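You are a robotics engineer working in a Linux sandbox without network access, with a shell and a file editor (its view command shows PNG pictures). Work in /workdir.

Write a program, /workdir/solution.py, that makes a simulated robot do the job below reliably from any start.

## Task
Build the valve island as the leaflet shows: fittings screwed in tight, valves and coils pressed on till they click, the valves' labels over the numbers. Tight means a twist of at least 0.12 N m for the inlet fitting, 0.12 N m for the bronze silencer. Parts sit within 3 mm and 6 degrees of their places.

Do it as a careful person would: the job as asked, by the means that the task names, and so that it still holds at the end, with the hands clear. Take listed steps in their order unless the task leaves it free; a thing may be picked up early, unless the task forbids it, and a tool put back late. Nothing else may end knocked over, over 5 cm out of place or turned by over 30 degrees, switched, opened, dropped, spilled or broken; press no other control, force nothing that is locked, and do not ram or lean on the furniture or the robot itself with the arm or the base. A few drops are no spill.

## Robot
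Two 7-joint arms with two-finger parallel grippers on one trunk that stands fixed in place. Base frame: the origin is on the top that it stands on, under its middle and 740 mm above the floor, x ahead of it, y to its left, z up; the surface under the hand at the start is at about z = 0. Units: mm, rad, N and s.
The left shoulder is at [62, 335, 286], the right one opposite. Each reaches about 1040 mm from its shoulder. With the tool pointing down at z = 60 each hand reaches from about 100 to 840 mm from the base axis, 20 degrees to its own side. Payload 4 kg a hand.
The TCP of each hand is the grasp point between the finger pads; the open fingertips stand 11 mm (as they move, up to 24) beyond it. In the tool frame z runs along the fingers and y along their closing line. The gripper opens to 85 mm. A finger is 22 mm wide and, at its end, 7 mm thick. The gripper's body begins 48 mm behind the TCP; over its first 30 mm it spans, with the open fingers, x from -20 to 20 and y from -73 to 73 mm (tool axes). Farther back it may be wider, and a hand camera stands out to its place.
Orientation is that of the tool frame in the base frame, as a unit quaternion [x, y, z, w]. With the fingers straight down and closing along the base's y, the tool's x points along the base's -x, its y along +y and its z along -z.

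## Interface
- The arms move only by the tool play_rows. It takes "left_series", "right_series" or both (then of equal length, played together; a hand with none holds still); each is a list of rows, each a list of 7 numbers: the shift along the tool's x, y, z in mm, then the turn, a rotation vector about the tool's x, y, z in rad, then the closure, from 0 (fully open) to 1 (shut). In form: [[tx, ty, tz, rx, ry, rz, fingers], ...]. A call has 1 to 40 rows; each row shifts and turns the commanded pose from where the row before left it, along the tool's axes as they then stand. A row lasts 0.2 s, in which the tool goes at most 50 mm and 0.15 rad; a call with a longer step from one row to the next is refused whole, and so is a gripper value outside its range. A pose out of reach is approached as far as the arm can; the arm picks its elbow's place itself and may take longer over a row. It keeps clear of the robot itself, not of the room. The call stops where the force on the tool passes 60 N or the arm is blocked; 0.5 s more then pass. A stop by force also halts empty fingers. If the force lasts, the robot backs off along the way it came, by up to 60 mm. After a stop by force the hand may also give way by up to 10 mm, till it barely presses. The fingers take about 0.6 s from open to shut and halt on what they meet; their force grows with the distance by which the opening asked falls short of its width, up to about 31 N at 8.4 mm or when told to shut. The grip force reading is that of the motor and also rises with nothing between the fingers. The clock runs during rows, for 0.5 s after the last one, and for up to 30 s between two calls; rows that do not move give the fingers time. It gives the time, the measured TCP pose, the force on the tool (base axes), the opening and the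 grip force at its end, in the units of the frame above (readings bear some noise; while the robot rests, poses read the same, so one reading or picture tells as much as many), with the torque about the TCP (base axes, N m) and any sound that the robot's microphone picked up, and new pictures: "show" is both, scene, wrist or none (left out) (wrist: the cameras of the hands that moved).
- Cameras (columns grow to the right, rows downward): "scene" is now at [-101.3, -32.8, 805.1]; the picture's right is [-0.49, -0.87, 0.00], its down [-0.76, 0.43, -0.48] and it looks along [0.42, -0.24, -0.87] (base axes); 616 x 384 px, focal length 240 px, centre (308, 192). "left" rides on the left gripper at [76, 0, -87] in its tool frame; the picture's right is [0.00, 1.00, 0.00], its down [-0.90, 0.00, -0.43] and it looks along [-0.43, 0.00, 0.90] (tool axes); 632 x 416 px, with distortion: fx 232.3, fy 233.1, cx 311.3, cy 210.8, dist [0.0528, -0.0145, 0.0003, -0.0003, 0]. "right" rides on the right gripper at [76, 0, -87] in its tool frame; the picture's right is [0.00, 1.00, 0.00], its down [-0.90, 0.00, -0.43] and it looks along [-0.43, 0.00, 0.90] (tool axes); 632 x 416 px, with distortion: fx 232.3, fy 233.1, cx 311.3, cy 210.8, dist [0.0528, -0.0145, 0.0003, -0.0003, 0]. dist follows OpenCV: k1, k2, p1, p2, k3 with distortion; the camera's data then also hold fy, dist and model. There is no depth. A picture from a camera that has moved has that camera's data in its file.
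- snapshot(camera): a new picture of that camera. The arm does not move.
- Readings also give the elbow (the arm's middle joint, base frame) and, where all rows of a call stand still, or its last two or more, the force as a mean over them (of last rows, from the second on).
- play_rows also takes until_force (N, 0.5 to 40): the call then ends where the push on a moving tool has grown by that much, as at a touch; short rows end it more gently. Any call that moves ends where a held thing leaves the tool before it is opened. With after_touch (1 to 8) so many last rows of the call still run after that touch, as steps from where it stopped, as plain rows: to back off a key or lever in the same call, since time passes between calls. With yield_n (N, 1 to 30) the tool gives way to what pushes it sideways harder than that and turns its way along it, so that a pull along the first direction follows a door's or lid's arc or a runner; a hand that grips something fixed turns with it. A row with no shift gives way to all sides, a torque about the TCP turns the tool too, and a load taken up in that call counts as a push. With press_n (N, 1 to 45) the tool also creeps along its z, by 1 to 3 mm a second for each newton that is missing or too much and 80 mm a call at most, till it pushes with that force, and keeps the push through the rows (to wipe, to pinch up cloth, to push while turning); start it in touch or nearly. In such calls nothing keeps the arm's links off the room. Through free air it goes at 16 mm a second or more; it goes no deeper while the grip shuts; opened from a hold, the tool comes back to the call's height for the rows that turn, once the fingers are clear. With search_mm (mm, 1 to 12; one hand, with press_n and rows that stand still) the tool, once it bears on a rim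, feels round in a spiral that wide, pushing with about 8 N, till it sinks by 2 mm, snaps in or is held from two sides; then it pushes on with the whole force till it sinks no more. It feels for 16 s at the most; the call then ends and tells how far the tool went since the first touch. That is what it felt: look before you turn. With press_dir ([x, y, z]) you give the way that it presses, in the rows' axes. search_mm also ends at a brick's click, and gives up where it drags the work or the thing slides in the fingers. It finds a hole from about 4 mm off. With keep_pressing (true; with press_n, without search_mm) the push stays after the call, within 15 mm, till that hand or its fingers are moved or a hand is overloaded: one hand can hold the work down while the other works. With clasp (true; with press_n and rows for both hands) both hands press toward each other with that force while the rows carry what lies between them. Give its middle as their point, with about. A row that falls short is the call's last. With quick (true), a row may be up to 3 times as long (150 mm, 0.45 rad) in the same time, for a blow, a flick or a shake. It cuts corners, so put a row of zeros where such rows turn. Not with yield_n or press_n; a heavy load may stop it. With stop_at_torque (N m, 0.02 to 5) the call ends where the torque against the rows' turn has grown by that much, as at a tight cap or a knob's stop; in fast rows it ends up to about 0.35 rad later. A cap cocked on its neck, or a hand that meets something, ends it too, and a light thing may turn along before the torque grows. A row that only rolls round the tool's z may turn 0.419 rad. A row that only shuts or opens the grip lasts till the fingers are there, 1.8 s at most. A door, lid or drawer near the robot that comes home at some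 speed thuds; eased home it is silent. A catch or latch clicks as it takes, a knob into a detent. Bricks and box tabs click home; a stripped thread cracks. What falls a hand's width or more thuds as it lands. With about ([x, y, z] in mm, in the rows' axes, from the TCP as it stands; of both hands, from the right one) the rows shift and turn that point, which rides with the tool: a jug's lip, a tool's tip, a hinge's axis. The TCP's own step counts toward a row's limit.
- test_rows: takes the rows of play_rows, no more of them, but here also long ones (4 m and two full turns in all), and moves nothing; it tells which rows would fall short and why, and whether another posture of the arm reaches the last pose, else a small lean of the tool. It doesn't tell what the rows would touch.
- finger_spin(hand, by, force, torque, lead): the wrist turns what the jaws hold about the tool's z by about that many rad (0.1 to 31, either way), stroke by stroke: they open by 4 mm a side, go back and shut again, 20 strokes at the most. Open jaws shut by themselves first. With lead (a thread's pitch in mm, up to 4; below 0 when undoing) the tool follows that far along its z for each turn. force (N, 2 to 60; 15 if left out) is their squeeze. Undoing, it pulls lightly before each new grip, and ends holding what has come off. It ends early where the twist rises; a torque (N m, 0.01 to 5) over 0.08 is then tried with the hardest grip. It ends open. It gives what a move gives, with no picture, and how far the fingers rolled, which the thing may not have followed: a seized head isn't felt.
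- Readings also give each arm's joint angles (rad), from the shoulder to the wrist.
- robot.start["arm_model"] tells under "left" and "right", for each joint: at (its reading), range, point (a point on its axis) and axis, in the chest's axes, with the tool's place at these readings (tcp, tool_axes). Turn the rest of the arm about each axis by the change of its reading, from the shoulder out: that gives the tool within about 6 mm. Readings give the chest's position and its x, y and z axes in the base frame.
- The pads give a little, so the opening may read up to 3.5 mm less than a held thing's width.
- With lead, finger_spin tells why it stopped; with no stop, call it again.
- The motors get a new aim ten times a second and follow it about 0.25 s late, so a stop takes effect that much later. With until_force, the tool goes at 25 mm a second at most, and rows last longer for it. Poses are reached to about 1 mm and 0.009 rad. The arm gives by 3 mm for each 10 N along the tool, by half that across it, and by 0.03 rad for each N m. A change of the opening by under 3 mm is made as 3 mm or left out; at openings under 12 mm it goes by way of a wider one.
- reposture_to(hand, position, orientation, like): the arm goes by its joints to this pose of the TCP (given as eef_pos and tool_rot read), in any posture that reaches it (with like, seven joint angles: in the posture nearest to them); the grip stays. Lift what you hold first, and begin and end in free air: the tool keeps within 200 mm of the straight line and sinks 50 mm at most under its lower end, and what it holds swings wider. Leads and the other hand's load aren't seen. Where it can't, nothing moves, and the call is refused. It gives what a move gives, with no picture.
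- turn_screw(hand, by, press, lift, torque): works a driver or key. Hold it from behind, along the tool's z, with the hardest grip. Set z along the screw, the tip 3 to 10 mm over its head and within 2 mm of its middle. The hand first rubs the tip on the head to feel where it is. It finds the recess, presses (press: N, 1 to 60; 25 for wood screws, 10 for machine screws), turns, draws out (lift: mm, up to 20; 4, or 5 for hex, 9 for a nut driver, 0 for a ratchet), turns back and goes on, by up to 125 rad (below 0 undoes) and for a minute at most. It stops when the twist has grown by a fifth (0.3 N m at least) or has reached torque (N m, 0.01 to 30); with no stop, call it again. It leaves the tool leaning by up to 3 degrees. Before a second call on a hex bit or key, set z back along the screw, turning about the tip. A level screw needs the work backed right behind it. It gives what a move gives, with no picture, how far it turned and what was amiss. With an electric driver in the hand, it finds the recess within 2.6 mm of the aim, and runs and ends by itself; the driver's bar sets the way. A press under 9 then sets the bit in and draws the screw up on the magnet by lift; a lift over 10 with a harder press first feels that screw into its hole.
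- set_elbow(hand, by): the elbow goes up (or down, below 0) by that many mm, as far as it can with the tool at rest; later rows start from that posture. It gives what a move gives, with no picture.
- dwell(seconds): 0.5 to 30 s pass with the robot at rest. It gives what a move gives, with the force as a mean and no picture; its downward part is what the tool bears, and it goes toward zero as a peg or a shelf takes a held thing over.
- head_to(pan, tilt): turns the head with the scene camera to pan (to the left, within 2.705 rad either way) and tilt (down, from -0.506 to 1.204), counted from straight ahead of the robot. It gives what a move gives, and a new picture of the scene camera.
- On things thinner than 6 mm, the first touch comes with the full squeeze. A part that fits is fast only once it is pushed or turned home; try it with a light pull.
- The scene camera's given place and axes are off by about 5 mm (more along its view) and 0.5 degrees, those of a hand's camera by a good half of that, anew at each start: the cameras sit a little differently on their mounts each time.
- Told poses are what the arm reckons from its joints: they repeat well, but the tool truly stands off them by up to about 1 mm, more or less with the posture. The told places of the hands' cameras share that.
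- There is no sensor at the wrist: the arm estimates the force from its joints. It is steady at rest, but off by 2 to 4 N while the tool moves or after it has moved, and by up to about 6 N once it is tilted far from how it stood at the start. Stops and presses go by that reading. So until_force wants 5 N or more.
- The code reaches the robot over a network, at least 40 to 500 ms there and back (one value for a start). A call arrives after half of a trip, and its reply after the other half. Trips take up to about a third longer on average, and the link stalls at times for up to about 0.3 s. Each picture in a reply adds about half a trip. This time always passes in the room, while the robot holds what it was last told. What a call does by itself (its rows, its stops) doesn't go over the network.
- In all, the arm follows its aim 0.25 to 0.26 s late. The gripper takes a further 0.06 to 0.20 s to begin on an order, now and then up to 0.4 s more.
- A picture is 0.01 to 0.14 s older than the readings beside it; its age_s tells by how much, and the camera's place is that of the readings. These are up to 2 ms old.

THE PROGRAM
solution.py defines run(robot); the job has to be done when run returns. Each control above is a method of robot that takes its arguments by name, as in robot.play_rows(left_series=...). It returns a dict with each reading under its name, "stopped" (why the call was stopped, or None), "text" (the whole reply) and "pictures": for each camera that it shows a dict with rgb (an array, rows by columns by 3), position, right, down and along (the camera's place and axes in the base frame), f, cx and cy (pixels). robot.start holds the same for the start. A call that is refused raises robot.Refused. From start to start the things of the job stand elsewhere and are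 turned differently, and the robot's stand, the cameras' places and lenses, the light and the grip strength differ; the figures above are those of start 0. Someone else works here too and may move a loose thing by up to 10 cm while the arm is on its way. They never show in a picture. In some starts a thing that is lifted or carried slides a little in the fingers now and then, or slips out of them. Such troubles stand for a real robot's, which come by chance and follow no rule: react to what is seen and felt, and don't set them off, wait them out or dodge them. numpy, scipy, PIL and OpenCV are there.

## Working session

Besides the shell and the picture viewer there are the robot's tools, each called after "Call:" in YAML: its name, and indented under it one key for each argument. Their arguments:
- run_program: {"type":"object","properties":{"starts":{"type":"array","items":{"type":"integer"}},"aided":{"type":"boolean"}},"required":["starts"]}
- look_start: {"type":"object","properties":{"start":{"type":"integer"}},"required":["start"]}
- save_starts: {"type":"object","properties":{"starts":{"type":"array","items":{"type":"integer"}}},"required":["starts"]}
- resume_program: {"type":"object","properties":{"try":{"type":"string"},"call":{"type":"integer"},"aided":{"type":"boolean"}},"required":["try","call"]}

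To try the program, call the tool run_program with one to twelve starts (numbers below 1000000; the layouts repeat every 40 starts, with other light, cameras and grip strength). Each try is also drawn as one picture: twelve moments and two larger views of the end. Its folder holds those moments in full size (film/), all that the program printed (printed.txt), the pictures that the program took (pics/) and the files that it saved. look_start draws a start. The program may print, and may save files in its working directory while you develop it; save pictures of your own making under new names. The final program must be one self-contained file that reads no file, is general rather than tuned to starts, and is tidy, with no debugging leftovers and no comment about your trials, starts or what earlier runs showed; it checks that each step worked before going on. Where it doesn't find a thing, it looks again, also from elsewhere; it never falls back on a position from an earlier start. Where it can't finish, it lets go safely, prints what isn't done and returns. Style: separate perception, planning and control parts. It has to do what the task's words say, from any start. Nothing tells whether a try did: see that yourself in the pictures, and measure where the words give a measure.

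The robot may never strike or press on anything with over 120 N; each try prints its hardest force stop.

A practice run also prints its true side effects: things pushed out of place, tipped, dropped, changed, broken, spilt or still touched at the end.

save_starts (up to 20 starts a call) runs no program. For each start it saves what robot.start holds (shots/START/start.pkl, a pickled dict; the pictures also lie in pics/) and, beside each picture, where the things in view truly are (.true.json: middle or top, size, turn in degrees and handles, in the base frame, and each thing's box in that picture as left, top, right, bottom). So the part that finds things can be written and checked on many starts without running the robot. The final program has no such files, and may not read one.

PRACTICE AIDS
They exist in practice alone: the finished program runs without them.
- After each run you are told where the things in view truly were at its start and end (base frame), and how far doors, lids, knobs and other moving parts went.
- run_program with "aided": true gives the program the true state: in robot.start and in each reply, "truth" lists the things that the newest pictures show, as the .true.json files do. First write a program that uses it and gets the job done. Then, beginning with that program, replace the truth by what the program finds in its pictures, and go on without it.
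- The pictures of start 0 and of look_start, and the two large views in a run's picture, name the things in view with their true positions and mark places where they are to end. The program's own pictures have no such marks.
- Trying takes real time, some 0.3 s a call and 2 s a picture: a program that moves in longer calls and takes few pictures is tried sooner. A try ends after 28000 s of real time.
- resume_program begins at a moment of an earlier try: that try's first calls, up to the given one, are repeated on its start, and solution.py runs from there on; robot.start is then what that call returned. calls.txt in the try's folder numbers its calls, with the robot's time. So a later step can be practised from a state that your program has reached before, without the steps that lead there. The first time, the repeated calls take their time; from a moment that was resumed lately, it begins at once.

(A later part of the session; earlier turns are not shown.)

```bash
cd /workdir && cat dev/p4*.py
```

```text
# --- The bench as it is known ---------------------------------------------------------

CELL, MAP_CORNER, MAP_SIZE = 10.0, np.array([-400.0, -1100.0]), (140, 220)
CELLS = np.dstack([(np.indices(MAP_SIZE).transpose(1, 2, 0) + 0.5) * CELL + MAP_CORNER, np.zeros(MAP_SIZE)])
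LEVELS, TALL = (25, 50, 80, 120, 170, 230), 290.0
SHARP = 1.75


def map_values(heights, points):
    """What a map of the bench, of any fineness, holds under these points."""
    cell = np.float32(CELL * MAP_SIZE[0] / len(heights))
    rows, columns = (np.clip((points[..., k] - MAP_CORNER[k]) / cell, 0, heights.shape[k] - 1).astype(int)
                     for k in (0, 1))
    return heights[rows, columns]


def draw_heights(heights, things):
    """Raises a map of the bench to the tops of these things."""
    cell = CELL * MAP_SIZE[0] / len(heights)
    pieces = [carry(T, np.vstack([solid.low, solid.high])) for shape, T in things for solid in shape.solids]
    drawn = np.zeros_like(heights)
    for corners in sorted(pieces, key=lambda corners: corners[:, 2].max()):
        outline = np.int32(16 * ((corners[:, :2] - MAP_CORNER) / cell - 0.5))[:, ::-1]
        cv2.fillConvexPoly(drawn, cv2.convexHull(outline.copy()), float(corners[:, 2].max()), shift=4)
    return np.maximum(heights, drawn)


def widened(heights, cells):
    return cv2.dilate(heights, cv2.getStructuringElement(cv2.MORPH_ELLIPSE, (2 * cells + 1,) * 2))


def footprint(things, cells):
    """The cells under these things and within so many cells of them."""
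    return widened(draw_heights(np.zeros(MAP_SIZE, np.float32), things), cells) > 0


def patches(mask, cells):
    """The parts of a map that are at least so many cells across."""
    core = cv2.erode(np.uint8(mask), np.ones((cells, cells)), anchor=(0, 0))
    return cv2.dilate(core, np.ones((cells, cells)), anchor=(cells - 1, cells - 1)) > 0


def around(place, reach):
    return np.linalg.norm((CELLS - place)[..., :2], axis=-1) < reach


def shaded(heights, eye, points):
    """Whether anything in a map of heights may stand between the eye and each point."""
    shares = np.linspace(0, 1, 40)[:, None, None] * min(1, TALL / eye[2])
    way = points + shares * (eye - points)
    return (way[..., 2] < map_values(heights, way)).any(0)


class Part:
    """A part as last seen. label is the evidence that its pose has the label at the right end."""

    def __init__(self, seen):
        self.kind, self.pose, self.scale, self.merit = seen.kind, seen.pose, seen.scale, seen.merit
        self.label = 0.0 if self.kind.stems else np.inf
        self.seat, self.hand, self.grasp = None, None, None
        self.failures, self.label_looks = Counter(), 0

    @property
    def middle(self):
        return carry(self.pose, self.kind.shape.middle)

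    def read_label(self, view):
        """Adds what the picture tells of a valve's ends; returns whether the pose had to be turned round."""
        if self.kind.stems:
            evidence = label_evidence if len(self.kind.stems) == 2 else stem_evidence
            self.label = min(self.label, 1.5) + evidence(view, self.kind, self.pose)
        if self.label >= 0:
            return False
        self.pose, self.label = self.pose @ turn(Z, np.pi), -self.label
        return True

    def overlaps(self, kind, T):
        corners = carry(inverse(self.pose) @ T, np.vstack([kind.shape.skin, kind.shape.middle]))
        return np.mean(self.kind.shape.depth(corners) < 1.0) > 0.1


class Bench:
    """The manifold, the rack and the parts, and maps of the rest.

    For each cell, ceiling is how high anything there may stand, bare whether the mat showed
    there at the last look, seen whether any look is still good, and sharpness that look's mm per pixel.
    """

    def __init__(self, robot_body):
        self.robot_body = robot_body
        self.manifold, self.rack, self.parts = None, None, []
        self.ceiling = np.float32(TALL * (CELLS[..., 0] > 0))
        self.bare, self.seen = np.zeros(MAP_SIZE, bool), CELLS[..., 0] < 0
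        self.sharpness = np.full(MAP_SIZE, np.inf)

    def fixtures(self):
        return [(shape, T) for shape, T in ((MANIFOLD, self.manifold), (RACK, self.rack)) if T is not None]

    def things(self, without=None):
        return self.fixtures() + [(part.kind.shape, part.pose) for part in self.parts if part is not without]

    def loose(self, kind=None):
        return [part for part in self.parts if not (part.seat or part.hand) and kind in (None, part.kind)]

    def unsure(self):
        return [part for part in self.loose() if part.merit < 0.25]

    def held(self):
        return next((part for part in self.parts if part.hand), None)

    def missing(self):
        return list(NEEDED - Counter(part.kind for part in self.parts))

    def is_filled(self, seat):
        return any(part.seat is seat for part in self.parts)

    def rack_places(self):
        """Where a fitting stands in each hole of the rack."""
        return [] if self.rack is None else [self.rack @ shift(*hole, RACK_TOP - THREAD) for hole in RACK_HOLES]

    def clutter(self):
        """The heights of the big things that have no part in the job."""
        rest = np.where(footprint(self.things() + self.robot_body, 1), np.float32(0), self.ceiling)
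        levels = [np.float32(level * patches(rest >= level, 6)) for level in (*LEVELS, TALL)]
        return np.minimum(rest, widened(np.max(levels, 0), 2))

    def searched_area(self):
        """Where loose parts may lie: round the manifold, on the mat or not seen yet."""
        mat = cv2.morphologyEx(np.uint8(self.bare), cv2.MORPH_CLOSE, np.ones((9, 9))) > 0
        near = (np.abs(carry(inverse(self.manifold), CELLS)[..., :2]) < (480, 620)).all(-1)
        return near & (mat & (self.clutter() == 0) | ~self.seen) & ~footprint(self.robot_body, 0)

    def strays(self):
        """Where something small lies that is not yet known."""
        if self.manifold is None:
            return np.zeros(MAP_SIZE, bool)
        unknown = (self.ceiling > 0) & self.searched_area() & ~footprint(self.things() + self.robot_body, 2)
        return patches(unknown, 2)

    def unexplained(self):
        return self.strays() | self.searched_area() & ~self.seen

    def obstacles(self):
        """The heights of all that is not a known thing."""
        return np.maximum(self.clutter(), np.minimum(self.ceiling, 50) * self.strays())

    def carve(self, view):
        """Updates the maps. Where the mat shows behind a point, nothing stands as high as that point."""
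        clear, covered = (change(view.paints["mat"], np.ones((3, 3))) for change in (cv2.erode, cv2.dilate))

        def shown(points):
            steep = unit(view.eye - points)[..., 2] > 0.25
            steep[steep] = view.shows(view.on_bench(points[steep]))
            return steep

        showing, pixels = shown(CELLS), view.project(CELLS)
        bare = showing & (sample(clear, pixels) > 0.6)
        new = showing & self.bare & (sample(covered, pixels) < 0.15) & (view.scale(CELLS) < 4)
        new[new] = ~shaded(widened(self.clutter(), 1), view.eye, CELLS[new])
        self.bare, self.seen = (self.bare | bare) & ~new, self.seen | showing
        self.ceiling[new], self.ceiling[bare] = TALL, 0
        for level in LEVELS:
            higher = self.ceiling > level
            points = CELLS[higher] + level * Z
            free = (sample(clear, view.project(points)) > 0.6) & shown(points)
            self.ceiling[higher] = np.where(free, level, self.ceiling[higher])

    def absorb(self, view):
        """Learns from a hand's picture; returns the loose parts that it bears out."""
        view.things = self.things()
        if self.rack is None:
            self.find_rack(view)
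        confirmed, doubted = self.recheck(view)
        view.things = self.fixtures() + [(part.kind.shape, part.pose) for part in self.parts if part not in doubted]
        self.carve(view)
        confirmed += self.discover(view, doubted)
        view.things = self.things()
        for part in confirmed:
            part.read_label(view)
        near = (view.scale(CELLS) < SHARP) & view.frames(CELLS, 20)
        near[near] = view.shows(CELLS[near])
        self.sharpness[near] = np.minimum(self.sharpness[near], view.scale(CELLS[near]))
        return confirmed

    def find_rack(self, view):
        rough, score = find_block(view, RACK, view.eye, 300)
        if score > 0.7 and view.scale(rough[:3, 3]) < SHARP:
            T, support = fit_block(view, RACK, rough)
            self.rack = T if support > 0.52 else None

    def recheck(self, view):
        """Sorts the loose parts that should show into those that do and those in doubt."""
        confirmed, doubted = [], []
        for part in self.loose():
            if view.scale(part.middle) > SHARP or not view.frames(part.middle, 12):
                continue
            seen = Sighting(view, part.kind, part.pose)
            better = seen.scale < 1.1 * part.scale
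            if seen.share > 0.5 and (better or not seen.credible):
                seen = sight(view, part.kind, part.pose)
            if seen.credible and better:
                seen = polished(view, seen) if seen.merit < 0.45 else seen
                part.pose, part.scale, part.merit = seen.pose, seen.scale, seen.merit
            if seen.credible:
                confirmed.append(part)
            elif seen.share > 0.7 and seen.paint < 0.3:
                self.forget(part)
            elif seen.share > 0.7:
                doubted.append(part)
        return confirmed, doubted

    def forget(self, part):
        """Drops a part that is no longer where it was; the bench round it wants a new look."""
        self.parts = [other for other in self.parts if other is not part]
        region = around(part.middle, 150) & self.searched_area()
        self.sharpness[region], self.seen[region] = np.inf, False

    def lift(self, part):
        """Notes that the place where a part lay is free."""
        self.ceiling[footprint([(part.kind.shape, part.pose)], 2) & (self.clutter() == 0)] = 0

    def discover(self, view, doubted):
        """Looks for the parts that are missing or unsure, and drops the entries that they replace."""
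        unsure = doubted + self.unsure()
        known = [part for part in self.parts if part not in unsure and not part.hand]
        kinds = [kind for kind in NEEDED if kind in self.missing() + [part.kind for part in unsure]]
        if not kinds:
            return []
        view.things = self.fixtures() + [(part.kind.shape, part.pose) for part in self.parts if part not in unsure]
        taken = draw_heights(np.zeros(np.multiply(MAP_SIZE, 2), np.float32),
                             self.fixtures() + [(part.kind.shape, part.pose) for part in known])
        grid = ground(view.eye, 360, 3, 14)
        allowed = ((view.scale(grid) < SHARP) & (map_values(taken, grid) == 0)
                   & map_values(self.searched_area(), grid))
        allowed[allowed] = view.shows(grid[allowed]) & ~shaded(self.clutter(), view.eye, grid[allowed])
        pixels = view.project(grid)
        sightings = [best_sighting(view, kind, seed) for kind in kinds
                     for seed in seeds(view, kind, grid, pixels, allowed)[:NEEDED[kind] + 2]]
        sightings += [sight(view, kind, place) for kind, place in product(kinds, self.rack_places())
                      if kind.family == "fitting" and view.scale(place[:3, 3]) < SHARP and view.frames(place[:3, 3])]
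        found = []
        for seen in sorted((seen for seen in sightings if seen and seen.convincing), key=lambda seen: -seen.merit):
            rivals = [part for part in self.parts if not part.hand and part.overlaps(seen.kind, seen.pose)
                      or part.kind is seen.kind and NEEDED[seen.kind] == 1]
            if all(part in doubted or part in unsure and part.merit < seen.merit for part in rivals):
                found.append(Part(seen))
                found[-1].failures = sum((part.failures for part in rivals), Counter())
                self.parts = [part for part in self.parts if part not in rivals] + found[-1:]
        return found


def locate_seat(view, bench, shape):
    """The pose of the manifold or the rack as this picture has it, so that the hand's own errors cancel."""
    T = bench.manifold if shape is MANIFOLD else bench.rack
    pieces = [(view, shape, np.eye(4))]
    pieces += [(view, part.kind.shape, part.seat.place) for part in bench.parts
               if shape is MANIFOLD and part.seat and part.kind.family == "valve"]
    return refine(pieces, lambda values: T @ twist((*values[:2], 0, 0, 0, values[2])),
                  (1.5, 1.5, 0.005), (4, 3, 2, 1.5))


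def locate_in_hand(view, kind, tool, held):
    """Where a part is in the tool's frame now, if it has slid or tipped between the pads from where it was held.

    One picture tells little of its distance and its tilt, so a shift is put down to a slide
    along the fingers, and a slight tilt is left out.
    """
    middle = carry(held, kind.shape.middle)

    def slid(values):
        return shift(*middle) @ twist(values) @ shift(*-middle) @ held

    def fitted(start):
        spread = (2.5, 0.3, 2.5, 0.01, 0.06, 0.01)
        return Sighting(view, kind, refine([(view, kind.shape, np.eye(4))], lambda values: tool @ slid(start + values),
                                           spread, (6, 4, 3, 2, 1.5, 1.2)))

    seen = fitted(np.zeros(6))
    if seen.edge < 0.55:
        other = best_of(fitted(np.array([x, 0, z, 0, tip * DEG, 0]))
                        for x, z, tip in product((-5, 0, 5), (0, 5), (-10, 0, 10)))
        seen = other if other.merit > 1.15 * seen.merit else seen
    moved = inverse(tool) @ seen.pose @ inverse(held)
    offset, tip = carry(moved, middle) - middle, rotation_between(np.eye(4), moved)[1]
    across = unit(np.cross(middle - HAND_CAMERA[:3, 3], Y))
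    likely = across * (1, 0, 5)
    offset = likely * (offset @ across) / (likely @ across)
    return slid((*offset, 0, tip if abs(tip) > kind.tilt_doubt else 0, 0))
```

```bash
cd /workdir && cat dev/p5*.py
```

```text
# ======================================================================================
# Planning
# ======================================================================================

# --- Grasps ---------------------------------------------------------------------------

Grasp = namedtuple("Grasp", "tool width gap toll fits")
"""The tool's pose in a part's frame and the part's width there.

gap is how much wider the fingers come in, toll how much the grasp is shunned,
and fits whether the part can be fitted from it.
"""

HOVER = 65.0
STEEPEST = np.cos(66 * DEG)
WIDE_GAP, NARROW_GAP = 16, 7


def pinches(frame, leans, span, depth, width, toll=0.0, fitting=()):
    """Grasps that close along the frame's y on what reaches over a span of its z.

    The hand leans from z towards x, with its camera on either side. The pads stay within
    the span and go no further than depth beyond the axis. From the fitting leans the part can be fitted.
    """
    grasps = []
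    for lean, camera in product(leans, (1, -1)):
        sine, cosine = np.sin(lean * DEG), np.cos(lean * DEG)
        approach = -X * sine - Z * cosine
        height = span[0] + 11 * abs(sine) if lean <= 90 else span[1] - 11 * sine
        tip = X * np.sign(lean) * min(11 * abs(cosine) - depth, 0) + Z * height
        tool = frame @ aim(approach, camera * np.cross(Y, -approach), tip - approach * finger_reach(width))
        grasps.append(Grasp(tool, width, WIDE_GAP, toll + (lean / 30) ** 2 * (lean in fitting), lean in fitting))
    return grasps


def valve_grasps(stems):
    """By the sides of its body, by a stem, and from its top to its base."""
    grasps = [grasp for lean in (0, 15, -15, 30, -30)
              for grasp in pinches(np.eye(4), [lean], (15 - abs(lean) / 5, None), 11, 20, fitting=[lean])]
    for x, side in product(stems, (1, -1)):
        frame, span = shift(x) @ turn(Z, side * 90 * DEG), (VALVE_TOP + 1.5, None)
        grasps += pinches(frame, (25, 35, 45, 55, 65), span, 8, 9) + pinches(frame, (0, 78, 90), span, 8, 9, 0.5)
    for x, side in product((0, -15, -30) if len(stems) == 1 else (0,), (1, -1)):
        frame = shift(x, 0, VALVE_TOP / 2) @ turn(X, side * 90 * DEG)
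        grasps += pinches(frame, (0, 25, -25, 45, -45), (-7, None), 11, 26, abs(x) / 30)
    return grasps


def coil_grasps():
    """From any side as it stands, and across its axis as it lies."""
    grasps = [grasp for roll, lean in product(range(0, 360, 30), (0, 15, 30, 45)) if lean or roll < 180
              for grasp in pinches(turn(Z, roll * DEG), [lean], (7 - lean / 12, None), 11, 22, fitting=(0, 15, 30))]
    return grasps + pinches(np.eye(4), (55, 65, 90, 125, 145), (2, COIL_HEIGHT - 2), 9, 22, 0.5)


def fitting_grasps(head):
    """By the hexagon, and for want of room by the head, by the thread or from end to end."""
    length, head_width = head.high[0, 2], round(2 * head.low[0, 0])
    grasps = [grasp for roll, lean in product(range(0, 360, 30), (0, 15, 30)) if lean or roll < 180
              for grasp in pinches(turn(Z, roll * DEG), [lean], (THREAD + 3 - lean / 15, None), 11, 23, fitting=(0,))]
    grasps += pinches(np.eye(4), (35, 45, 55, 65, 90, 125, 145), (THREAD + 1.5, 30), 9, 23)
    grasps += pinches(np.eye(4), (45, 65, 90), (22, None), 6, head_width, 1.5)
    grasps += pinches(np.eye(4), (90, 115, 135), (None, THREAD - 1), 8, 12, 2.5)
    ends = aim(X, Y, length / 2 * Z)
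    return grasps + pinches(ends, (0, 15, -15, 30, -30, 45, -45), (-6, None), 11, round(length), 1.5)


@lru_cache(maxsize=None)
def grasps_of(kind):
    """The plain grasps, and for cramped places the same narrower, shallower or to one side."""
    plain = {"valve": lambda: valve_grasps(kind.stems), "coil": coil_grasps,
             "fitting": lambda: fitting_grasps(kind.shape.solids[-1])}[kind.family]()
    shifts = [(0, 0), (0, 5)] if kind.family == "valve" else [(0, 0), (6, 0), (-6, 0)]
    return plain + [Grasp(grasp.tool @ shift(aside, 0, -back), grasp.width, NARROW_GAP,
                          grasp.toll + 2 + (abs(aside) + back) / 6, False)
                    for grasp, (aside, back) in product(plain, shifts)]


def grasp_frame(kind, T):
    """A part's pose without the roll that makes no odds: a round part lies with its x axis up."""
    if kind.family == "valve":
        return T
    return aim(T[:3, 2], Z if rest_of(T) == "lying" else X, T[:3, 3])


def regrasped(part, tool):
    """A held part's grasp as it has come out. A part that has tipped much cannot be fitted from it."""
    held, limit = inverse(part.pose) @ tool, 5 if part.kind.family == "fitting" else 12
    return part.grasp._replace(tool=held, fits=part.grasp.fits and -held[2, 2] > np.cos(limit * DEG))


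# --- Free room ------------------------------------------------------------------------

def surface(solids, spacing):
    points = [point for solid in solids for point, _, _ in solid.skin(spacing)]
    points += [a + share * (b - a) for solid in solids for a, b, *_ in solid.edges()
               for share in (0, *middles(np.linalg.norm(b - a), spacing), 1)]
    return np.unique(np.round(np.array(points) / 2), axis=0).astype(np.float32) * 2


@lru_cache(maxsize=None)
def hand_points(opening, spacing=25):
    """Points over the hand's surface, closer together on the fingertips."""
    tips = fingers(opening, [(11, (0, 7), (0, 12))])
    corners = np.vstack([ring for solid in tips for ring in (solid.low, solid.high)])
    return np.vstack([surface(hand_solids(opening) + CAMERA_BODY, spacing), surface(tips, spacing / 2), corners])


@lru_cache(maxsize=None)
def grasping_points(width, gap):
    """Points over the room that the hand takes as it comes in along its axis and shuts."""
    hand, shut = hand_points(width + gap, 12), hand_points(width, 12)
    return np.vstack([shut[shut[:, 2] > 10]] + [hand - back * Z for back in (0, HOVER / 2, HOVER)])


@lru_cache(maxsize=None)
def part_points(kind):
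    return surface(kind.shape.solids, 12)


def load_points(kind, grasp):
    """Points over the hand and the part that it holds."""
    return np.vstack([hand_points(grasp.width), carry(inverse(grasp.tool), part_points(kind))])


Route = namedtuple("Route", "rise postures drop")
"""Straight up by rise, from posture to posture by the joints, and straight down by drop."""

STANCES = [(swivel, wrist) for wrist in (1, -1) for swivel in (0, 0.35, -0.35, 0.7, -0.7)]
MARGIN, LOWEST_WAY = 15, 60


def sweep(start, goal):
    """How far the joint that turns most has to turn."""
    return np.abs(goal - start).max(-1)


class Room:
    """The room over the bench as one arm finds it: what it can reach, and by which way."""

    def __init__(self, arm, obstacles, things):
        self.arm, self.floors = arm, {}
        fine = draw_heights(cv2.resize(obstacles, None, fx=5, fy=5, interpolation=cv2.INTER_NEAREST), things)
        self.exact, self.close = np.uint16(fine), np.uint16(widened(fine, 1))
        self.coarse = cv2.dilate(fine, np.ones((5, 5)))[2::5, 2::5].copy()
        self.for_links = widened(self.coarse, 5) + 55

    def fits(self, tool, points, barely=False):
        points = carry(tool, points)
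        return bool((points[:, 2] > map_values(self.exact if barely else self.close, points)).all())

    def low_links(self, joints):
        """For each posture, at how many points the links come too near to something."""
        axes = self.arm.forward(joints)[1]
        spans = [(axes[:, 1], axes[:, 3], (0.5, 0.65, 0.8)), (axes[:, 3], axes[:, 5], (0, 0.2, 0.4, 0.6, 0.8)),
                 (axes[:, 5], axes[:, 6], (0, 0.3, 0.6))]
        points = np.array([a + share * (b - a) for a, b, shares in spans for share in shares])
        return (points[..., 2] < map_values(self.for_links, points)).sum(0)

    def passes(self, start, goal, points, margin=MARGIN):
        """Whether hand, load and links keep clear between two postures, or steadily get clear."""
        if margin not in self.floors:
            self.floors[margin] = np.maximum(widened(self.coarse, margin // 10) + margin, LOWEST_WAY)
        joints = np.linspace(start, goal, 2 + int(np.abs(goal - start) @ (18, 18, 14, 14, 9, 9, 4)))
        tools = np.float32(self.arm.forward(joints)[0])
        points = np.float32(points) @ tools[:, :3, :3].swapaxes(1, 2) + tools[:, None, :3, 3]
        low = (points[..., 2] < map_values(self.floors[margin], points)).sum(1) + self.low_links(joints)
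        return not low[-1] and bool((np.diff(low) <= 0).all())

    def postures(self, moves):
        """For each short move (a few tool poses), the cost and the postures of its best stance."""
        count, length = moves.shape[:2]
        best, postures = np.full(count, np.inf), np.zeros((count, length, 7))
        for swivel, wrist in STANCES:
            toll = 0.8 * swivel ** 2 + 0.6 * (wrist < 0)
            open_ = np.flatnonzero(best > toll)
            joints = self.arm.backward(moves[open_].reshape(-1, 4, 4), swivel, wrist).reshape(-1, length, 7)
            slack = np.minimum(joints - self.arm.limits[:, 0], self.arm.limits[:, 1] - joints).min(1)
            bent = np.abs(joints[..., [3, 5]]).min(1)
            cost = toll + (np.maximum(1 - slack / 0.45, 0) ** 2).sum(1) * 2 + np.maximum(1 - bent / 0.45, 0).sum(1)
            sound = (slack > 0.025).all(1) & (np.ptp(joints, axis=1) < 0.9).all(1) & (bent[:, 0] > 0.2)
            better = sound & (cost < best[open_])
            best[open_[better]], postures[open_[better]] = cost[better], joints[better]
        return best, postures

    def lifts(self, joints):
        """The heights to which the tool can go straight up, each with its posture."""
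        heights = np.array([0, 40, 90, 160, 240, 330])
        tool = self.arm.forward(joints)[0][0]
        ways = self.arm.backward(np.array([raised(tool, height) for height in heights]),
                                 self.arm.swivel(joints), np.sign(joints[5]))
        ways = joints + ways - ways[0]
        sound = (sweep(ways[:-1], ways[1:]) < 0.8) & self.arm.allows(ways[1:], 0.02)
        return [(0, joints)] + list(zip(heights[1:], ways[1:]))[:np.cumprod(sound).sum()]

    def route(self, start, goal, points, margin=MARGIN):
        """The shortest way from one posture to another, by way of high ones if need be, or None."""
        firsts, lasts = self.lifts(start), self.lifts(goal)
        vias = [(0, np.r_[via[:6], (start[6] + goal[6]) / 2]) for via in self.arm.vias]
        heights, postures = map(np.array, zip(*firsts, *vias, *lasts))
        starts, ends = np.arange(len(firsts)), np.arange(len(postures))[-len(lasts):]

        @lru_cache(maxsize=None)
        def passes(a, b):
            return self.passes(postures[a], postures[b], points, margin)

        tolls = 0.004 * heights + 0.3 * (heights > 0)
        tolls[starts] += [3 * (not passes(k, k)) for k in starts]
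        costs = sweep(postures[:, None], postures) + 0.5 + tolls[:, None] + tolls
        costs[:, starts] = costs[ends] = costs[:, [k for k in ends if not passes(k, k)]] = np.inf
        for _ in range(200):
            totals, before, _ = dijkstra(costs, indices=starts, min_only=True, return_predecessors=True)
            way = [ends[totals[ends].argmin()]]
            if np.isinf(totals[way[0]]):
                break
            while before[way[0]] >= 0:
                way.insert(0, before[way[0]])
            blocked = [(a, b) for a, b in zip(way, way[1:]) if not passes(a, b)]
            if not blocked:
                return Route(heights[way[0]], postures[way], heights[way[-1]])
            for a, b in blocked:
                costs[a if passes(b, b) else slice(None), b] = np.inf
        return None


# --- What to do next ------------------------------------------------------------------

Trip = namedtuple("Trip", "hand tool posture points load")
"""Where a hand is to go, with points over all that it moves, and the part that it carries."""
Stage = namedtuple("Stage", "seat places tolls")
"""The poses among which a part may be put next, each with a cost of its own."""
Offer = namedtuple("Offer", "cost hand grasp postures")
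Transfer = namedtuple("Transfer", "cost hand grasp seat place pick_postures put_postures")

YAWS = [turn(Z, yaw * DEG) for yaw in range(0, 360, 30)]
SLIGHT_TILT = 3 * DEG


def near_moves(tools):
    """Each tool pose with the poses behind it and above it from which it is come to."""
    return np.stack([tools, tools @ shift(z=-HOVER), shift(z=HOVER) @ tools], 1)


def is_steep(tools):
    return -tools[..., 2, 2] > STEEPEST


def in_rack(place):
    return rest_of(place) == "upright" and 1 < place[2, 3] < RACK_TOP


class Planner:
    """Chooses hands, grasps, places and ways, for the bench and the arms as they stand.

    busy is the hand at work; the other one waits in its parked posture.
    """

    def __init__(self, arms, bench, joints, busy):
        self.arms, self.bench, self.joints, self.busy = arms, bench, joints, busy
        self.obstacles, self.rooms = bench.obstacles(), {}

    def after(self, hand, posture):
        """The planner for when that hand has come to that posture."""
        later = copy(self)
        later.joints, later.busy = {**self.joints, hand: posture}, hand
        return later

    def room(self, hand, without=None):
        if (hand, without) not in self.rooms:
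            other = next(name for name in HANDS if name != hand)
            posture = self.joints[other] if self.busy is None else self.arms[other].parked(self.joints[other])
            things = self.bench.things(without) + self.bench.robot_body + self.arms[other].outline(posture, 0)
            self.rooms[hand, without] = Room(self.arms[hand], self.obstacles, things)
        return self.rooms[hand, without]

    def effort(self, hand, postures):
        """The cost of getting to these postures, with that of a change of hands."""
        return 0.25 * sweep(self.joints[hand], postures) + 1.2 * (hand != self.busy)

    def route(self, trip, margin=MARGIN):
        return self.room(trip.hand, trip.load).route(self.joints[trip.hand], trip.posture, trip.points, margin)

    def parking(self, hand):
        posture = self.arms[hand].parked(self.joints[hand])
        return Trip(hand, self.arms[hand].forward(posture)[0][0], posture, hand_points(FULL_OPENING), None)

    def look(self, target, far, facing=None, shun=()):
        """A trip that brings a camera about that far from the target, or None.

        It looks from the side that the target is facing, if given, and not from the sides to shun.
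        """
        ray, tools, tolls = unit(HAND_CAMERA[:3, 2] - 0.17 * HAND_CAMERA[:3, 1]), [], []
        for yaw, lean, further in product(YAWS, (0, -20, 20, -35), (1, 1.2, 1.45)):
            T = yaw @ aim(-Z, X) @ turn(Y, lean * DEG)
            back = -T[:3, :3] @ ray
            if facing is None or back @ facing > 0.5:
                tools.append(shift(*(target + back * far * further - carry(T, HAND_CAMERA[:3, 3]))) @ T)
                tolls.append(abs(lean) / 40 + 5 * (further - 1) + 3 * sum(back @ side > 0.95 for side in shun))
        points, trials = hand_points(FULL_OPENING), []
        for hand in HANDS:
            costs, postures = self.room(hand).postures(np.array(tools)[:, None])
            costs += tolls + self.effort(hand, postures[:, 0])
            trials += [(costs[k], Trip(hand, tools[k], postures[k, 0], points, None))
                       for k in np.flatnonzero(np.isfinite(costs))]

        def sees(trip):
            room, eye = self.room(trip.hand), carry(trip.tool, HAND_CAMERA[:3, 3])
            line = np.linspace(target + 45 * unit(eye - target), eye, 40)
            return room.fits(np.eye(4), line) and room.passes(trip.posture, trip.posture, points)

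        trips = (trip for _, trip in sorted(trials, key=lambda trial: trial[0]))
        return next(filter(self.route, islice(filter(sees, trips), 6)), None)

    def spots(self, part, away):
        """Well seen places on the bare mat with room for a part, and how cramped each is."""
        bench = self.bench
        taken = footprint(bench.things(part) + bench.robot_body, 0) | (self.obstacles > 0)
        free = bench.bare & bench.searched_area() & (bench.sharpness < SHARP) & ~taken & ~around(part.middle, away)
        room = cv2.distanceTransform(np.uint8(free), cv2.DIST_L2, 5) * CELL
        least, spots = part.kind.shape.radius + 12, []
        worth = np.minimum(room, least + 40) - 0.04 * np.linalg.norm(CELLS - bench.manifold[:3, 3], axis=-1)
        worth[room < least] = -np.inf
        while len(spots) < 20 and np.isfinite(worth.max()):
            cell = np.unravel_index(worth.argmax(), MAP_SIZE)
            spots.append((CELLS[cell], max(1 - (room[cell] - least) / 40, 0)))
            worth[around(CELLS[cell], 90)] = -np.inf
        return spots

    def stages(self, part, seat, away=0):
        """The part's seat, if given, then the places where it may stand, then those where it may lie."""
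        kind, bench, stages = part.kind, self.bench, []
        goal = bench.manifold @ seat.place if seat else part.pose
        if seat:
            places = [(goal @ yaw, 0.0) for yaw in YAWS[:1 if kind.family == "valve" else None]]
            if kind.family == "fitting":
                places += [(goal @ turn(side[:3, 0], SLIGHT_TILT) @ yaw, 3.0) for side, yaw in product(YAWS, YAWS[::3])]
            stages.append(Stage(seat, *map(np.array, zip(*places))))
        spots = self.spots(part, away)
        for rest in ("upright", "lying"):
            places = [(shift(*spot) @ yaw @ grasp_frame(kind, resting),
                       cramped + 0.002 * np.linalg.norm(spot - goal[:3, 3]))
                      for resting in kind.rests if rest_of(resting) == rest
                      for (spot, cramped), yaw in product(spots, YAWS)]
            if rest == "upright" and kind.family == "fitting":
                places += [(hole @ yaw, -3.0) for hole, yaw in product(bench.rack_places(), YAWS)]
            if places:
                stages.append(Stage(None, *map(np.array, zip(*places))))
        return stages

    def admits(self, part, hand, grasp, place, postures, gap):
        """Whether hand and arm have room at a place of the part, with the fingers that much wider.

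        On the manifold, the fingertips that hold a valve go into the gaps between the stations.
        """
        room, tool = self.room(hand, part), place @ grasp.tool
        between = part.kind.family == "valve" and grasp.fits and abs(place[2, 3] - DECK) < 3
        return (room.fits(raised(tool, 14 * between), grasping_points(grasp.width, gap), grasp.gap == NARROW_GAP)
                and not room.low_links(postures).any())

    def is_vacant(self, part, place):
        """Whether no other loose part lies at a place, and the mat is bare if it is on the bench."""
        points = carry(place, part_points(part.kind))
        others = [other for other in self.bench.loose() if other is not part and distance(other.pose, place) < 130]
        return (all(other.kind.shape.depth(carry(inverse(other.pose), points)).min() > 4 for other in others)
                and (points[:, 2].min() > 2.5 or map_values(self.bench.bare, points).all()))

    def offers(self, part, start, stage):
        """The best grasps by which a part can be taken from a pose and might be put at a stage."""
        frame, grasps, offers = grasp_frame(part.kind, start), grasps_of(part.kind), []
        tools = frame @ np.array([grasp.tool for grasp in grasps])
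        ups = np.unique(stage.places[:, 2, :3].round(2), axis=0)
        steep = is_steep(tools) & (-ups @ frame[:3, :3].T @ tools[:, :3, 2].T > STEEPEST).any(0)
        chosen = [k for k in np.flatnonzero(steep) if grasps[k].fits or not stage.seat]
        grasps, tools = [grasps[k] for k in chosen], tools[chosen]
        for hand in HANDS if chosen else ():
            costs, postures = self.room(hand, part).postures(near_moves(tools))
            costs += self.effort(hand, postures[:, 1]) + 1.5 * (1 + tools[:, 2, 2])
            costs += [grasp.toll + 1.5 * part.failures[hand, id(grasp)] for grasp in grasps]
            sound = (Offer(costs[k], hand, grasps[k], postures[k]) for k in np.argsort(costs) if np.isfinite(costs[k])
                     and self.admits(part, hand, grasps[k], frame, postures[k], grasps[k].gap))
            offers += islice(sound, 8 if stage.seat else 6)
        return offers

    def transfers(self, part, offers, stage):
        """The transfers to a stage for which there is reach and room, the cheapest first."""
        trials = []
        for cost, hand, grasp, here in offers:
            tools = stage.places @ grasp.tool
            steep = np.flatnonzero(is_steep(tools) & (grasp.fits or not stage.seat))
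            costs, postures = self.room(hand, part).postures(near_moves(tools[steep]))
            costs += cost + stage.tolls[steep] + 0.25 * sweep(here[2], postures[:, 2]) + 1.5 * (1 + tools[steep, 2, 2])
            trials += [Transfer(total, hand, grasp, stage.seat, stage.places[k], here, there)
                       for total, k, there in zip(costs, steep, postures) if np.isfinite(total)]
        for transfer in sorted(trials, key=lambda trial: trial.cost)[:600]:
            if self.has_room(part, transfer):
                yield transfer

    def has_room(self, part, transfer):
        _, hand, grasp, _, place, _, postures = transfer
        return self.admits(part, hand, grasp, place, postures, NARROW_GAP) and self.is_vacant(part, place)

    def cheapest(self, part, offers, stages):
        """The cheapest transfer to the last stage, counting the way on through the others, or None."""
        found, tried = [], []
        for transfer in self.transfers(part, offers, stages[-1]):
            cost, hand, grasp, _, place, here, there = transfer
            frame = grasp_frame(part.kind, place)
            if len(stages) > 1 and any(np.allclose(frame, other) for other in tried):
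                continue
            tried.append(frame)
            if len(stages) > 1:
                later = self.after(hand, there[1])
                onward = later.cheapest(part, later.offers(part, place, stages[-2]), stages[:-1])
                cost += onward.cost if onward else np.inf
            if np.isfinite(cost) and self.room(hand, part).route(here[2], there[2], load_points(part.kind, grasp)):
                found.append(transfer._replace(cost=cost))
            if len(found) > 3 * (len(stages) == 2) or len(tried) > 24:
                break
        return min(found, key=lambda transfer: transfer.cost, default=None)

    def transfer(self, part, stages):
        """The transfer that brings a part to the earliest stage that it can, or None."""
        options = (self.cheapest(part, self.offers(part, part.pose, stages[k]), stages[:k + 1])
                   for k in range(len(stages)))
        return next(filter(None, options), None)

    def delivery(self, part, stages):
        """Where a part in the hand goes: as far as can be, else anywhere; None if nowhere."""
        offers = [Offer(0.0, part.hand, part.grasp, np.tile(self.joints[part.hand], (3, 1)))]
        choices = [stages[:k + 1] for k in range(len(stages))] + [[stage] for stage in stages[1:]]
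        return next(filter(None, (self.cheapest(part, offers, chosen) for chosen in choices)), None)

    def clearing(self, part):
        """A loose neighbour of a hemmed-in part, with stages further off and a transfer there."""
        neighbours = sorted((other for other in self.bench.loose() if other is not part),
                            key=lambda other: np.linalg.norm(other.middle - part.middle))
        for other in neighbours:
            if np.linalg.norm(other.middle - part.middle) < 130:
                for stage in self.stages(other, None, away=150):
                    transfer = self.transfer(other, [stage])
                    if transfer:
                        return other, [stage], transfer
        return None
```

```bash
cd /workdir && cat dev/p6*.py dev/z_debug.py
```

```text
# ======================================================================================
# Control
# ======================================================================================

class Setback(Exception):
    """A step did not go as planned; the job goes on from what is then seen."""


class Refusal(Setback):
    """The robot refused a call and did not move."""


class Stuck(Exception):
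    """The job cannot be finished."""


class Rig:
    """The robot's controls, with its newest readings and the poses last asked of its hands."""

    def __init__(self, robot):
        self.robot, self.state, self.sounds = robot, robot.start, []
        chest = pose(np.array(self.state["chest axes"]).T, self.state["chest position"])
        self.arms = {hand: Arm(self.state["arm_model"][hand], chest) for hand in HANDS}
        self.aims = {hand: self.tool(hand) for hand in HANDS}
        self.closures = dict.fromkeys(HANDS, 0.0)

    def tool(self, hand):
        return pose(Rotation.from_quat(self.state[hand + "_tool_rot"]).as_matrix(), self.state[hand + "_eef_pos"])

    def height(self, hand):
        return self.state[hand + "_eef_pos"][2]

    def joints(self, hand):
        return np.array(self.state[hand + "_joint angles"])

    def width(self, hand):
        return float(np.clip(self.state[hand + "_width"], 0, FULL_OPENING))

    def clicked(self):
        return any(word in str(sound) for sound in self.sounds for word in ("snap", "click"))

    def call(self, control, **arguments):
        try:
            reply = getattr(self.robot, control)(**arguments)
        except self.robot.Refused as refusal:
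            raise Refusal(f"{control} was refused: {refusal}") from None
        self.state = {**self.state, "stopped": None, **reply}
        self.sounds += [reply["heard"]] if "heard" in reply else []
        return reply

    def picture(self, camera):
        return self.call("snapshot", camera=camera)["pictures"][camera]

    def turn_head(self, pan):
        return self.call("head_to", pan=pan, tilt=self.state["head pan, tilt"][1])["pictures"]["scene"]

    def arrive(self, hand, goal):
        """Notes where the hand is now aimed; returns whether that is the goal."""
        tool = self.tool(hand)
        there = not self.state["stopped"] and distance(tool, goal) < 5 and angle_between(tool, goal) < 0.04
        self.aims[hand] = goal if there else tool
        return there

    def slide(self, hand, goal, step=40.0, **options):
        """Moves the tool straight towards a pose, by that many mm a row; returns whether it got there."""
        start = self.aims[hand]
        count = int(max(distance(start, goal) / step, angle_between(start, goal) / 0.12)) + 1
        way = [blend(start, goal, k / count) for k in range(count + 1)]
        rows = [[*(inverse(a) @ b)[:3, 3].tolist(), *rotation_between(a, b).tolist(), self.closures[hand]]
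                for a, b in zip(way, way[1:])]
        for first in range(0, count, 40):
            self.call("play_rows", **{hand + "_series": rows[first:first + 40]}, **options)
            if not self.arrive(hand, way[min(first + 40, count)]):
                return False
        return True

    def glide(self, hand, goal, step=40.0, **options):
        if not self.slide(hand, goal, step, **options):
            raise Setback(f"the {hand} hand fell short: {self.state['stopped'] or 'out of reach'}")

    def feel(self, hand, goal):
        """Moves gently towards a pose until the hand bears on something; returns how far it fell short."""
        for _ in range(4):
            before = self.tool(hand)
            if self.slide(hand, goal, 4, until_force=7) or distance(self.tool(hand), before) < 1.5:
                break
        return distance(self.tool(hand), goal)

    def stay(self, hand, count=1, **options):
        return self.call("play_rows", **{hand + "_series": [[0.0] * 6 + [self.closures[hand]]] * count}, **options)

    def grip(self, hand, opening):
        closure = 1 - min(opening / FULL_OPENING, 1.0)
        if closure != self.closures[hand]:
            self.closures[hand] = closure
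            self.stay(hand)

    def swing(self, hand, start, goal, tool=None):
        """Goes from posture to posture by the joints, in halves where the tool would stray or sink."""
        tools = self.arms[hand].forward(np.linspace(start, goal, 13))[0]
        way = tools[:, :3, 3]
        stray = np.linalg.norm(way - np.linspace(way[0], way[-1], 13), axis=1).max()
        if stray > 130 or way[:, 2].min() < min(way[0, 2], way[-1, 2]) - 25:
            self.swing(hand, start, (start + goal) / 2)
            self.swing(hand, (start + goal) / 2, goal, tool)
            return
        tool = tools[-1] if tool is None else tool
        self.call("reposture_to", hand=hand, position=tool[:3, 3].tolist(),
                  orientation=Rotation.from_matrix(tool[:3, :3]).as_quat().tolist(), like=goal.tolist())
        if not self.arrive(hand, tool) or np.abs(self.joints(hand) - goal)[[3, 5]].max() > 0.5:
            raise Setback(f"the {hand} arm did not reach its posture: {self.state['stopped']}")

    def follow(self, hand, route, tool):
        """Takes a hand along a route that ends at that tool pose."""
        rise, postures, drop = route
        if rise:
            self.glide(hand, raised(self.aims[hand], rise))
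        for k in range(1, len(postures)):
            self.swing(hand, postures[k - 1], postures[k], raised(tool, drop) if k == len(postures) - 1 else None)
        if drop:
            self.glide(hand, tool)

    def press(self, hand, force, search=None):
        """Pushes straight down with that force, feeling round for the hole if a search width is given."""
        options = {"press_n": force, "press_dir": (-self.aims[hand][2, :3]).tolist()}
        self.stay(hand, 6, **options, **({"search_mm": search} if search else {}))
        self.aims[hand] = self.tool(hand)

    def spin(self, hand, torque, lead):
        """Screws the held thing in and ends open; returns whether it came to that torque."""
        reply = self.call("finger_spin", hand=hand, by=31, force=25, torque=torque, lead=lead)
        self.aims[hand], self.closures[hand] = self.tool(hand), 1 - self.width(hand) / FULL_OPENING
        return "torque asked for" in (reply["stopped"] or "")




# ---- development only ----
import pickle, time, os
np.set_printoptions(precision=1,suppress=True,linewidth=200)
_START=int(os.getcwd().split('start')[-1]) if 'start' in os.getcwd() else 0
_LOG=open('log.txt','w',buffering=1); _N=[0]; _JOB=[None]; _print=print
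def log(*a): _print(*a,file=_LOG)
def print(*a):
    log('>>',*a)
    if not str(a[0]).startswith('The ') or 'built' in a[0]: _print(' '.join(map(str,a))[:110])
def _pp(T): return '%s z%s x%.0f'%(T[:3,3],np.round(T[:3,2],2).tolist(),bearing(T[:3,0])/DEG)
_call=Rig.call
def call(self,control,**k):
    h=k.get('hand') or k.get('camera') or ('left' if 'left_series' in k else 'right')
    try: r=_call(self,control,**k)
    except Refusal as e:
        log('  REFUSED',h,str(e)[:200],self.state[h+'_eef_pos'],self.joints(h).round(2).tolist(),np.round(k.get('position',0)).tolist(),np.round(k.get('like',0),2).tolist()); raise
    _N[0]+=1
    ex={a:b for a,b in r.items() if not a.startswith(('right joints','left joints','left_','right_','chest','head','time','text','stopped','pictures','truth','hardest','stops so'))}
    opt={a:b for a,b in k.items() if a in('until_force','press_n','search_mm','torque')}
    if control not in('snapshot','head_to') and h in HANDS: log(' ',_N[0],'%.0f'%r['time'],control[:4],h[0],np.array(r[h+'_eef_pos']),'w',r[h+'_width'],'F',r[h+'_contact_force'],*([opt] if opt else []),*([r['stopped'][:130]] if r['stopped'] else []),*([ex] if ex else []),*([r[h+'_joint angles'][6]] if control=='finger_spin' else []))
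    return r
Rig.call=call
def _dump(b): return dict(manifold=b.manifold,rack=b.rack,ceiling=b.ceiling.astype(np.uint16),bare=b.bare,seen=b.seen,sharp=b.sharpness.astype(np.float16),
        parts=[(p.kind.name,p.pose,p.seat and p.seat.name,p.hand,p.label,p.scale) for p in b.parts],merits=[p.merit for p in b.parts],grasp=b.held() and tuple(b.held().grasp))
_hv=Scout.hand_view
def hand_view(self,hand):
    v,tool=_hv(self,hand); st=self.rig.state; pic=dict(st['pictures'][hand]); pic['rgb']=cv2.imencode('.png',np.ascontiguousarray(pic['rgb'][...,:3]))[1]
    pickle.dump(dict(pic=pic,hand=hand,tool=tool,camera=v.camera,mat=v.known_mat,width=self.rig.width(hand),joints={h:self.rig.joints(h) for h in HANDS},truth=st.get('truth'),**_dump(self.bench)),open('v%04d.pkl'%_N[0],'wb'))
    log(' ',_N[0],'view',hand[0],v.eye,'cpu %.0f'%time.process_time())
    return v,tool
Scout.hand_view=hand_view
def _wrap(cls,name,before=None,after=None):
    f=getattr(cls,name)
    def g(*a,**k):
        if before: before(*a,**k)
        r=f(*a,**k)
        if after: after(r,*a,**k)
        return r
    setattr(cls,name,g)
_wrap(Fitter,'take',lambda j,p,t: log('TAKE',p.kind.name,_pp(p.pose),t.hand,'tool',_pp(grasp_frame(p.kind,p.pose)@t.grasp.tool),'w',t.grasp.width,t.grasp.gap,'->','seat' if t.seat else rest_of(t.place),t.place[:3,3],'label %.1f'%p.label,'cpu %.0f'%time.process_time()))
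_wrap(Fitter,'put',lambda j,p,pl,s: log('PUT',p.kind.name,_pp(pl),'tool',_pp(pl@p.grasp.tool),s and s.name))
_wrap(Bench,'discover',after=lambda r,b,v,d: (r or d) and log('    found',[(p.kind.name,rest_of(p.pose)[0],p.middle[:2].round().tolist(),round(float(p.merit),2)) for p in r],'doubted',[(p.kind.name,p.middle[:2].round().tolist()) for p in d]))
_wrap(Bench,'forget',lambda b,p: log('    forget',p.kind.name,p.middle))
_wrap(Fitter,'exact_place',after=lambda r,j,v,t: log('    place off',r[:3,3]-t.place[:3,3]))
_wrap(Scout,'survey',after=lambda r,s: (pickle.dump(_dump(s.bench),open('bench.pkl','wb')),log('SURVEY missing',[k.name for k in s.bench.missing()],'rack',s.bench.rack is not None,'t',s.rig.state['time'])))
_lih=locate_in_hand
def locate_in_hand(view,kind,tool,held):
    T=_lih(view,kind,tool,held); D=T@inverse(held); s=Sighting(view,kind,tool@T)
    log('    in hand',carry(D,(0,0,12))-(0,0,12),rotation_between(np.eye(4),D)/DEG,'paint %.2f edge %.2f share %.2f'%(s.paint,s.edge,s.share)); return T
_wrap(Job,'__init__',after=lambda r,j,robot: _JOB.__setitem__(0,j))
_run=run
def run(robot):
    try: _run(robot)
    finally: log('END cpu %.0f'%time.process_time())
```

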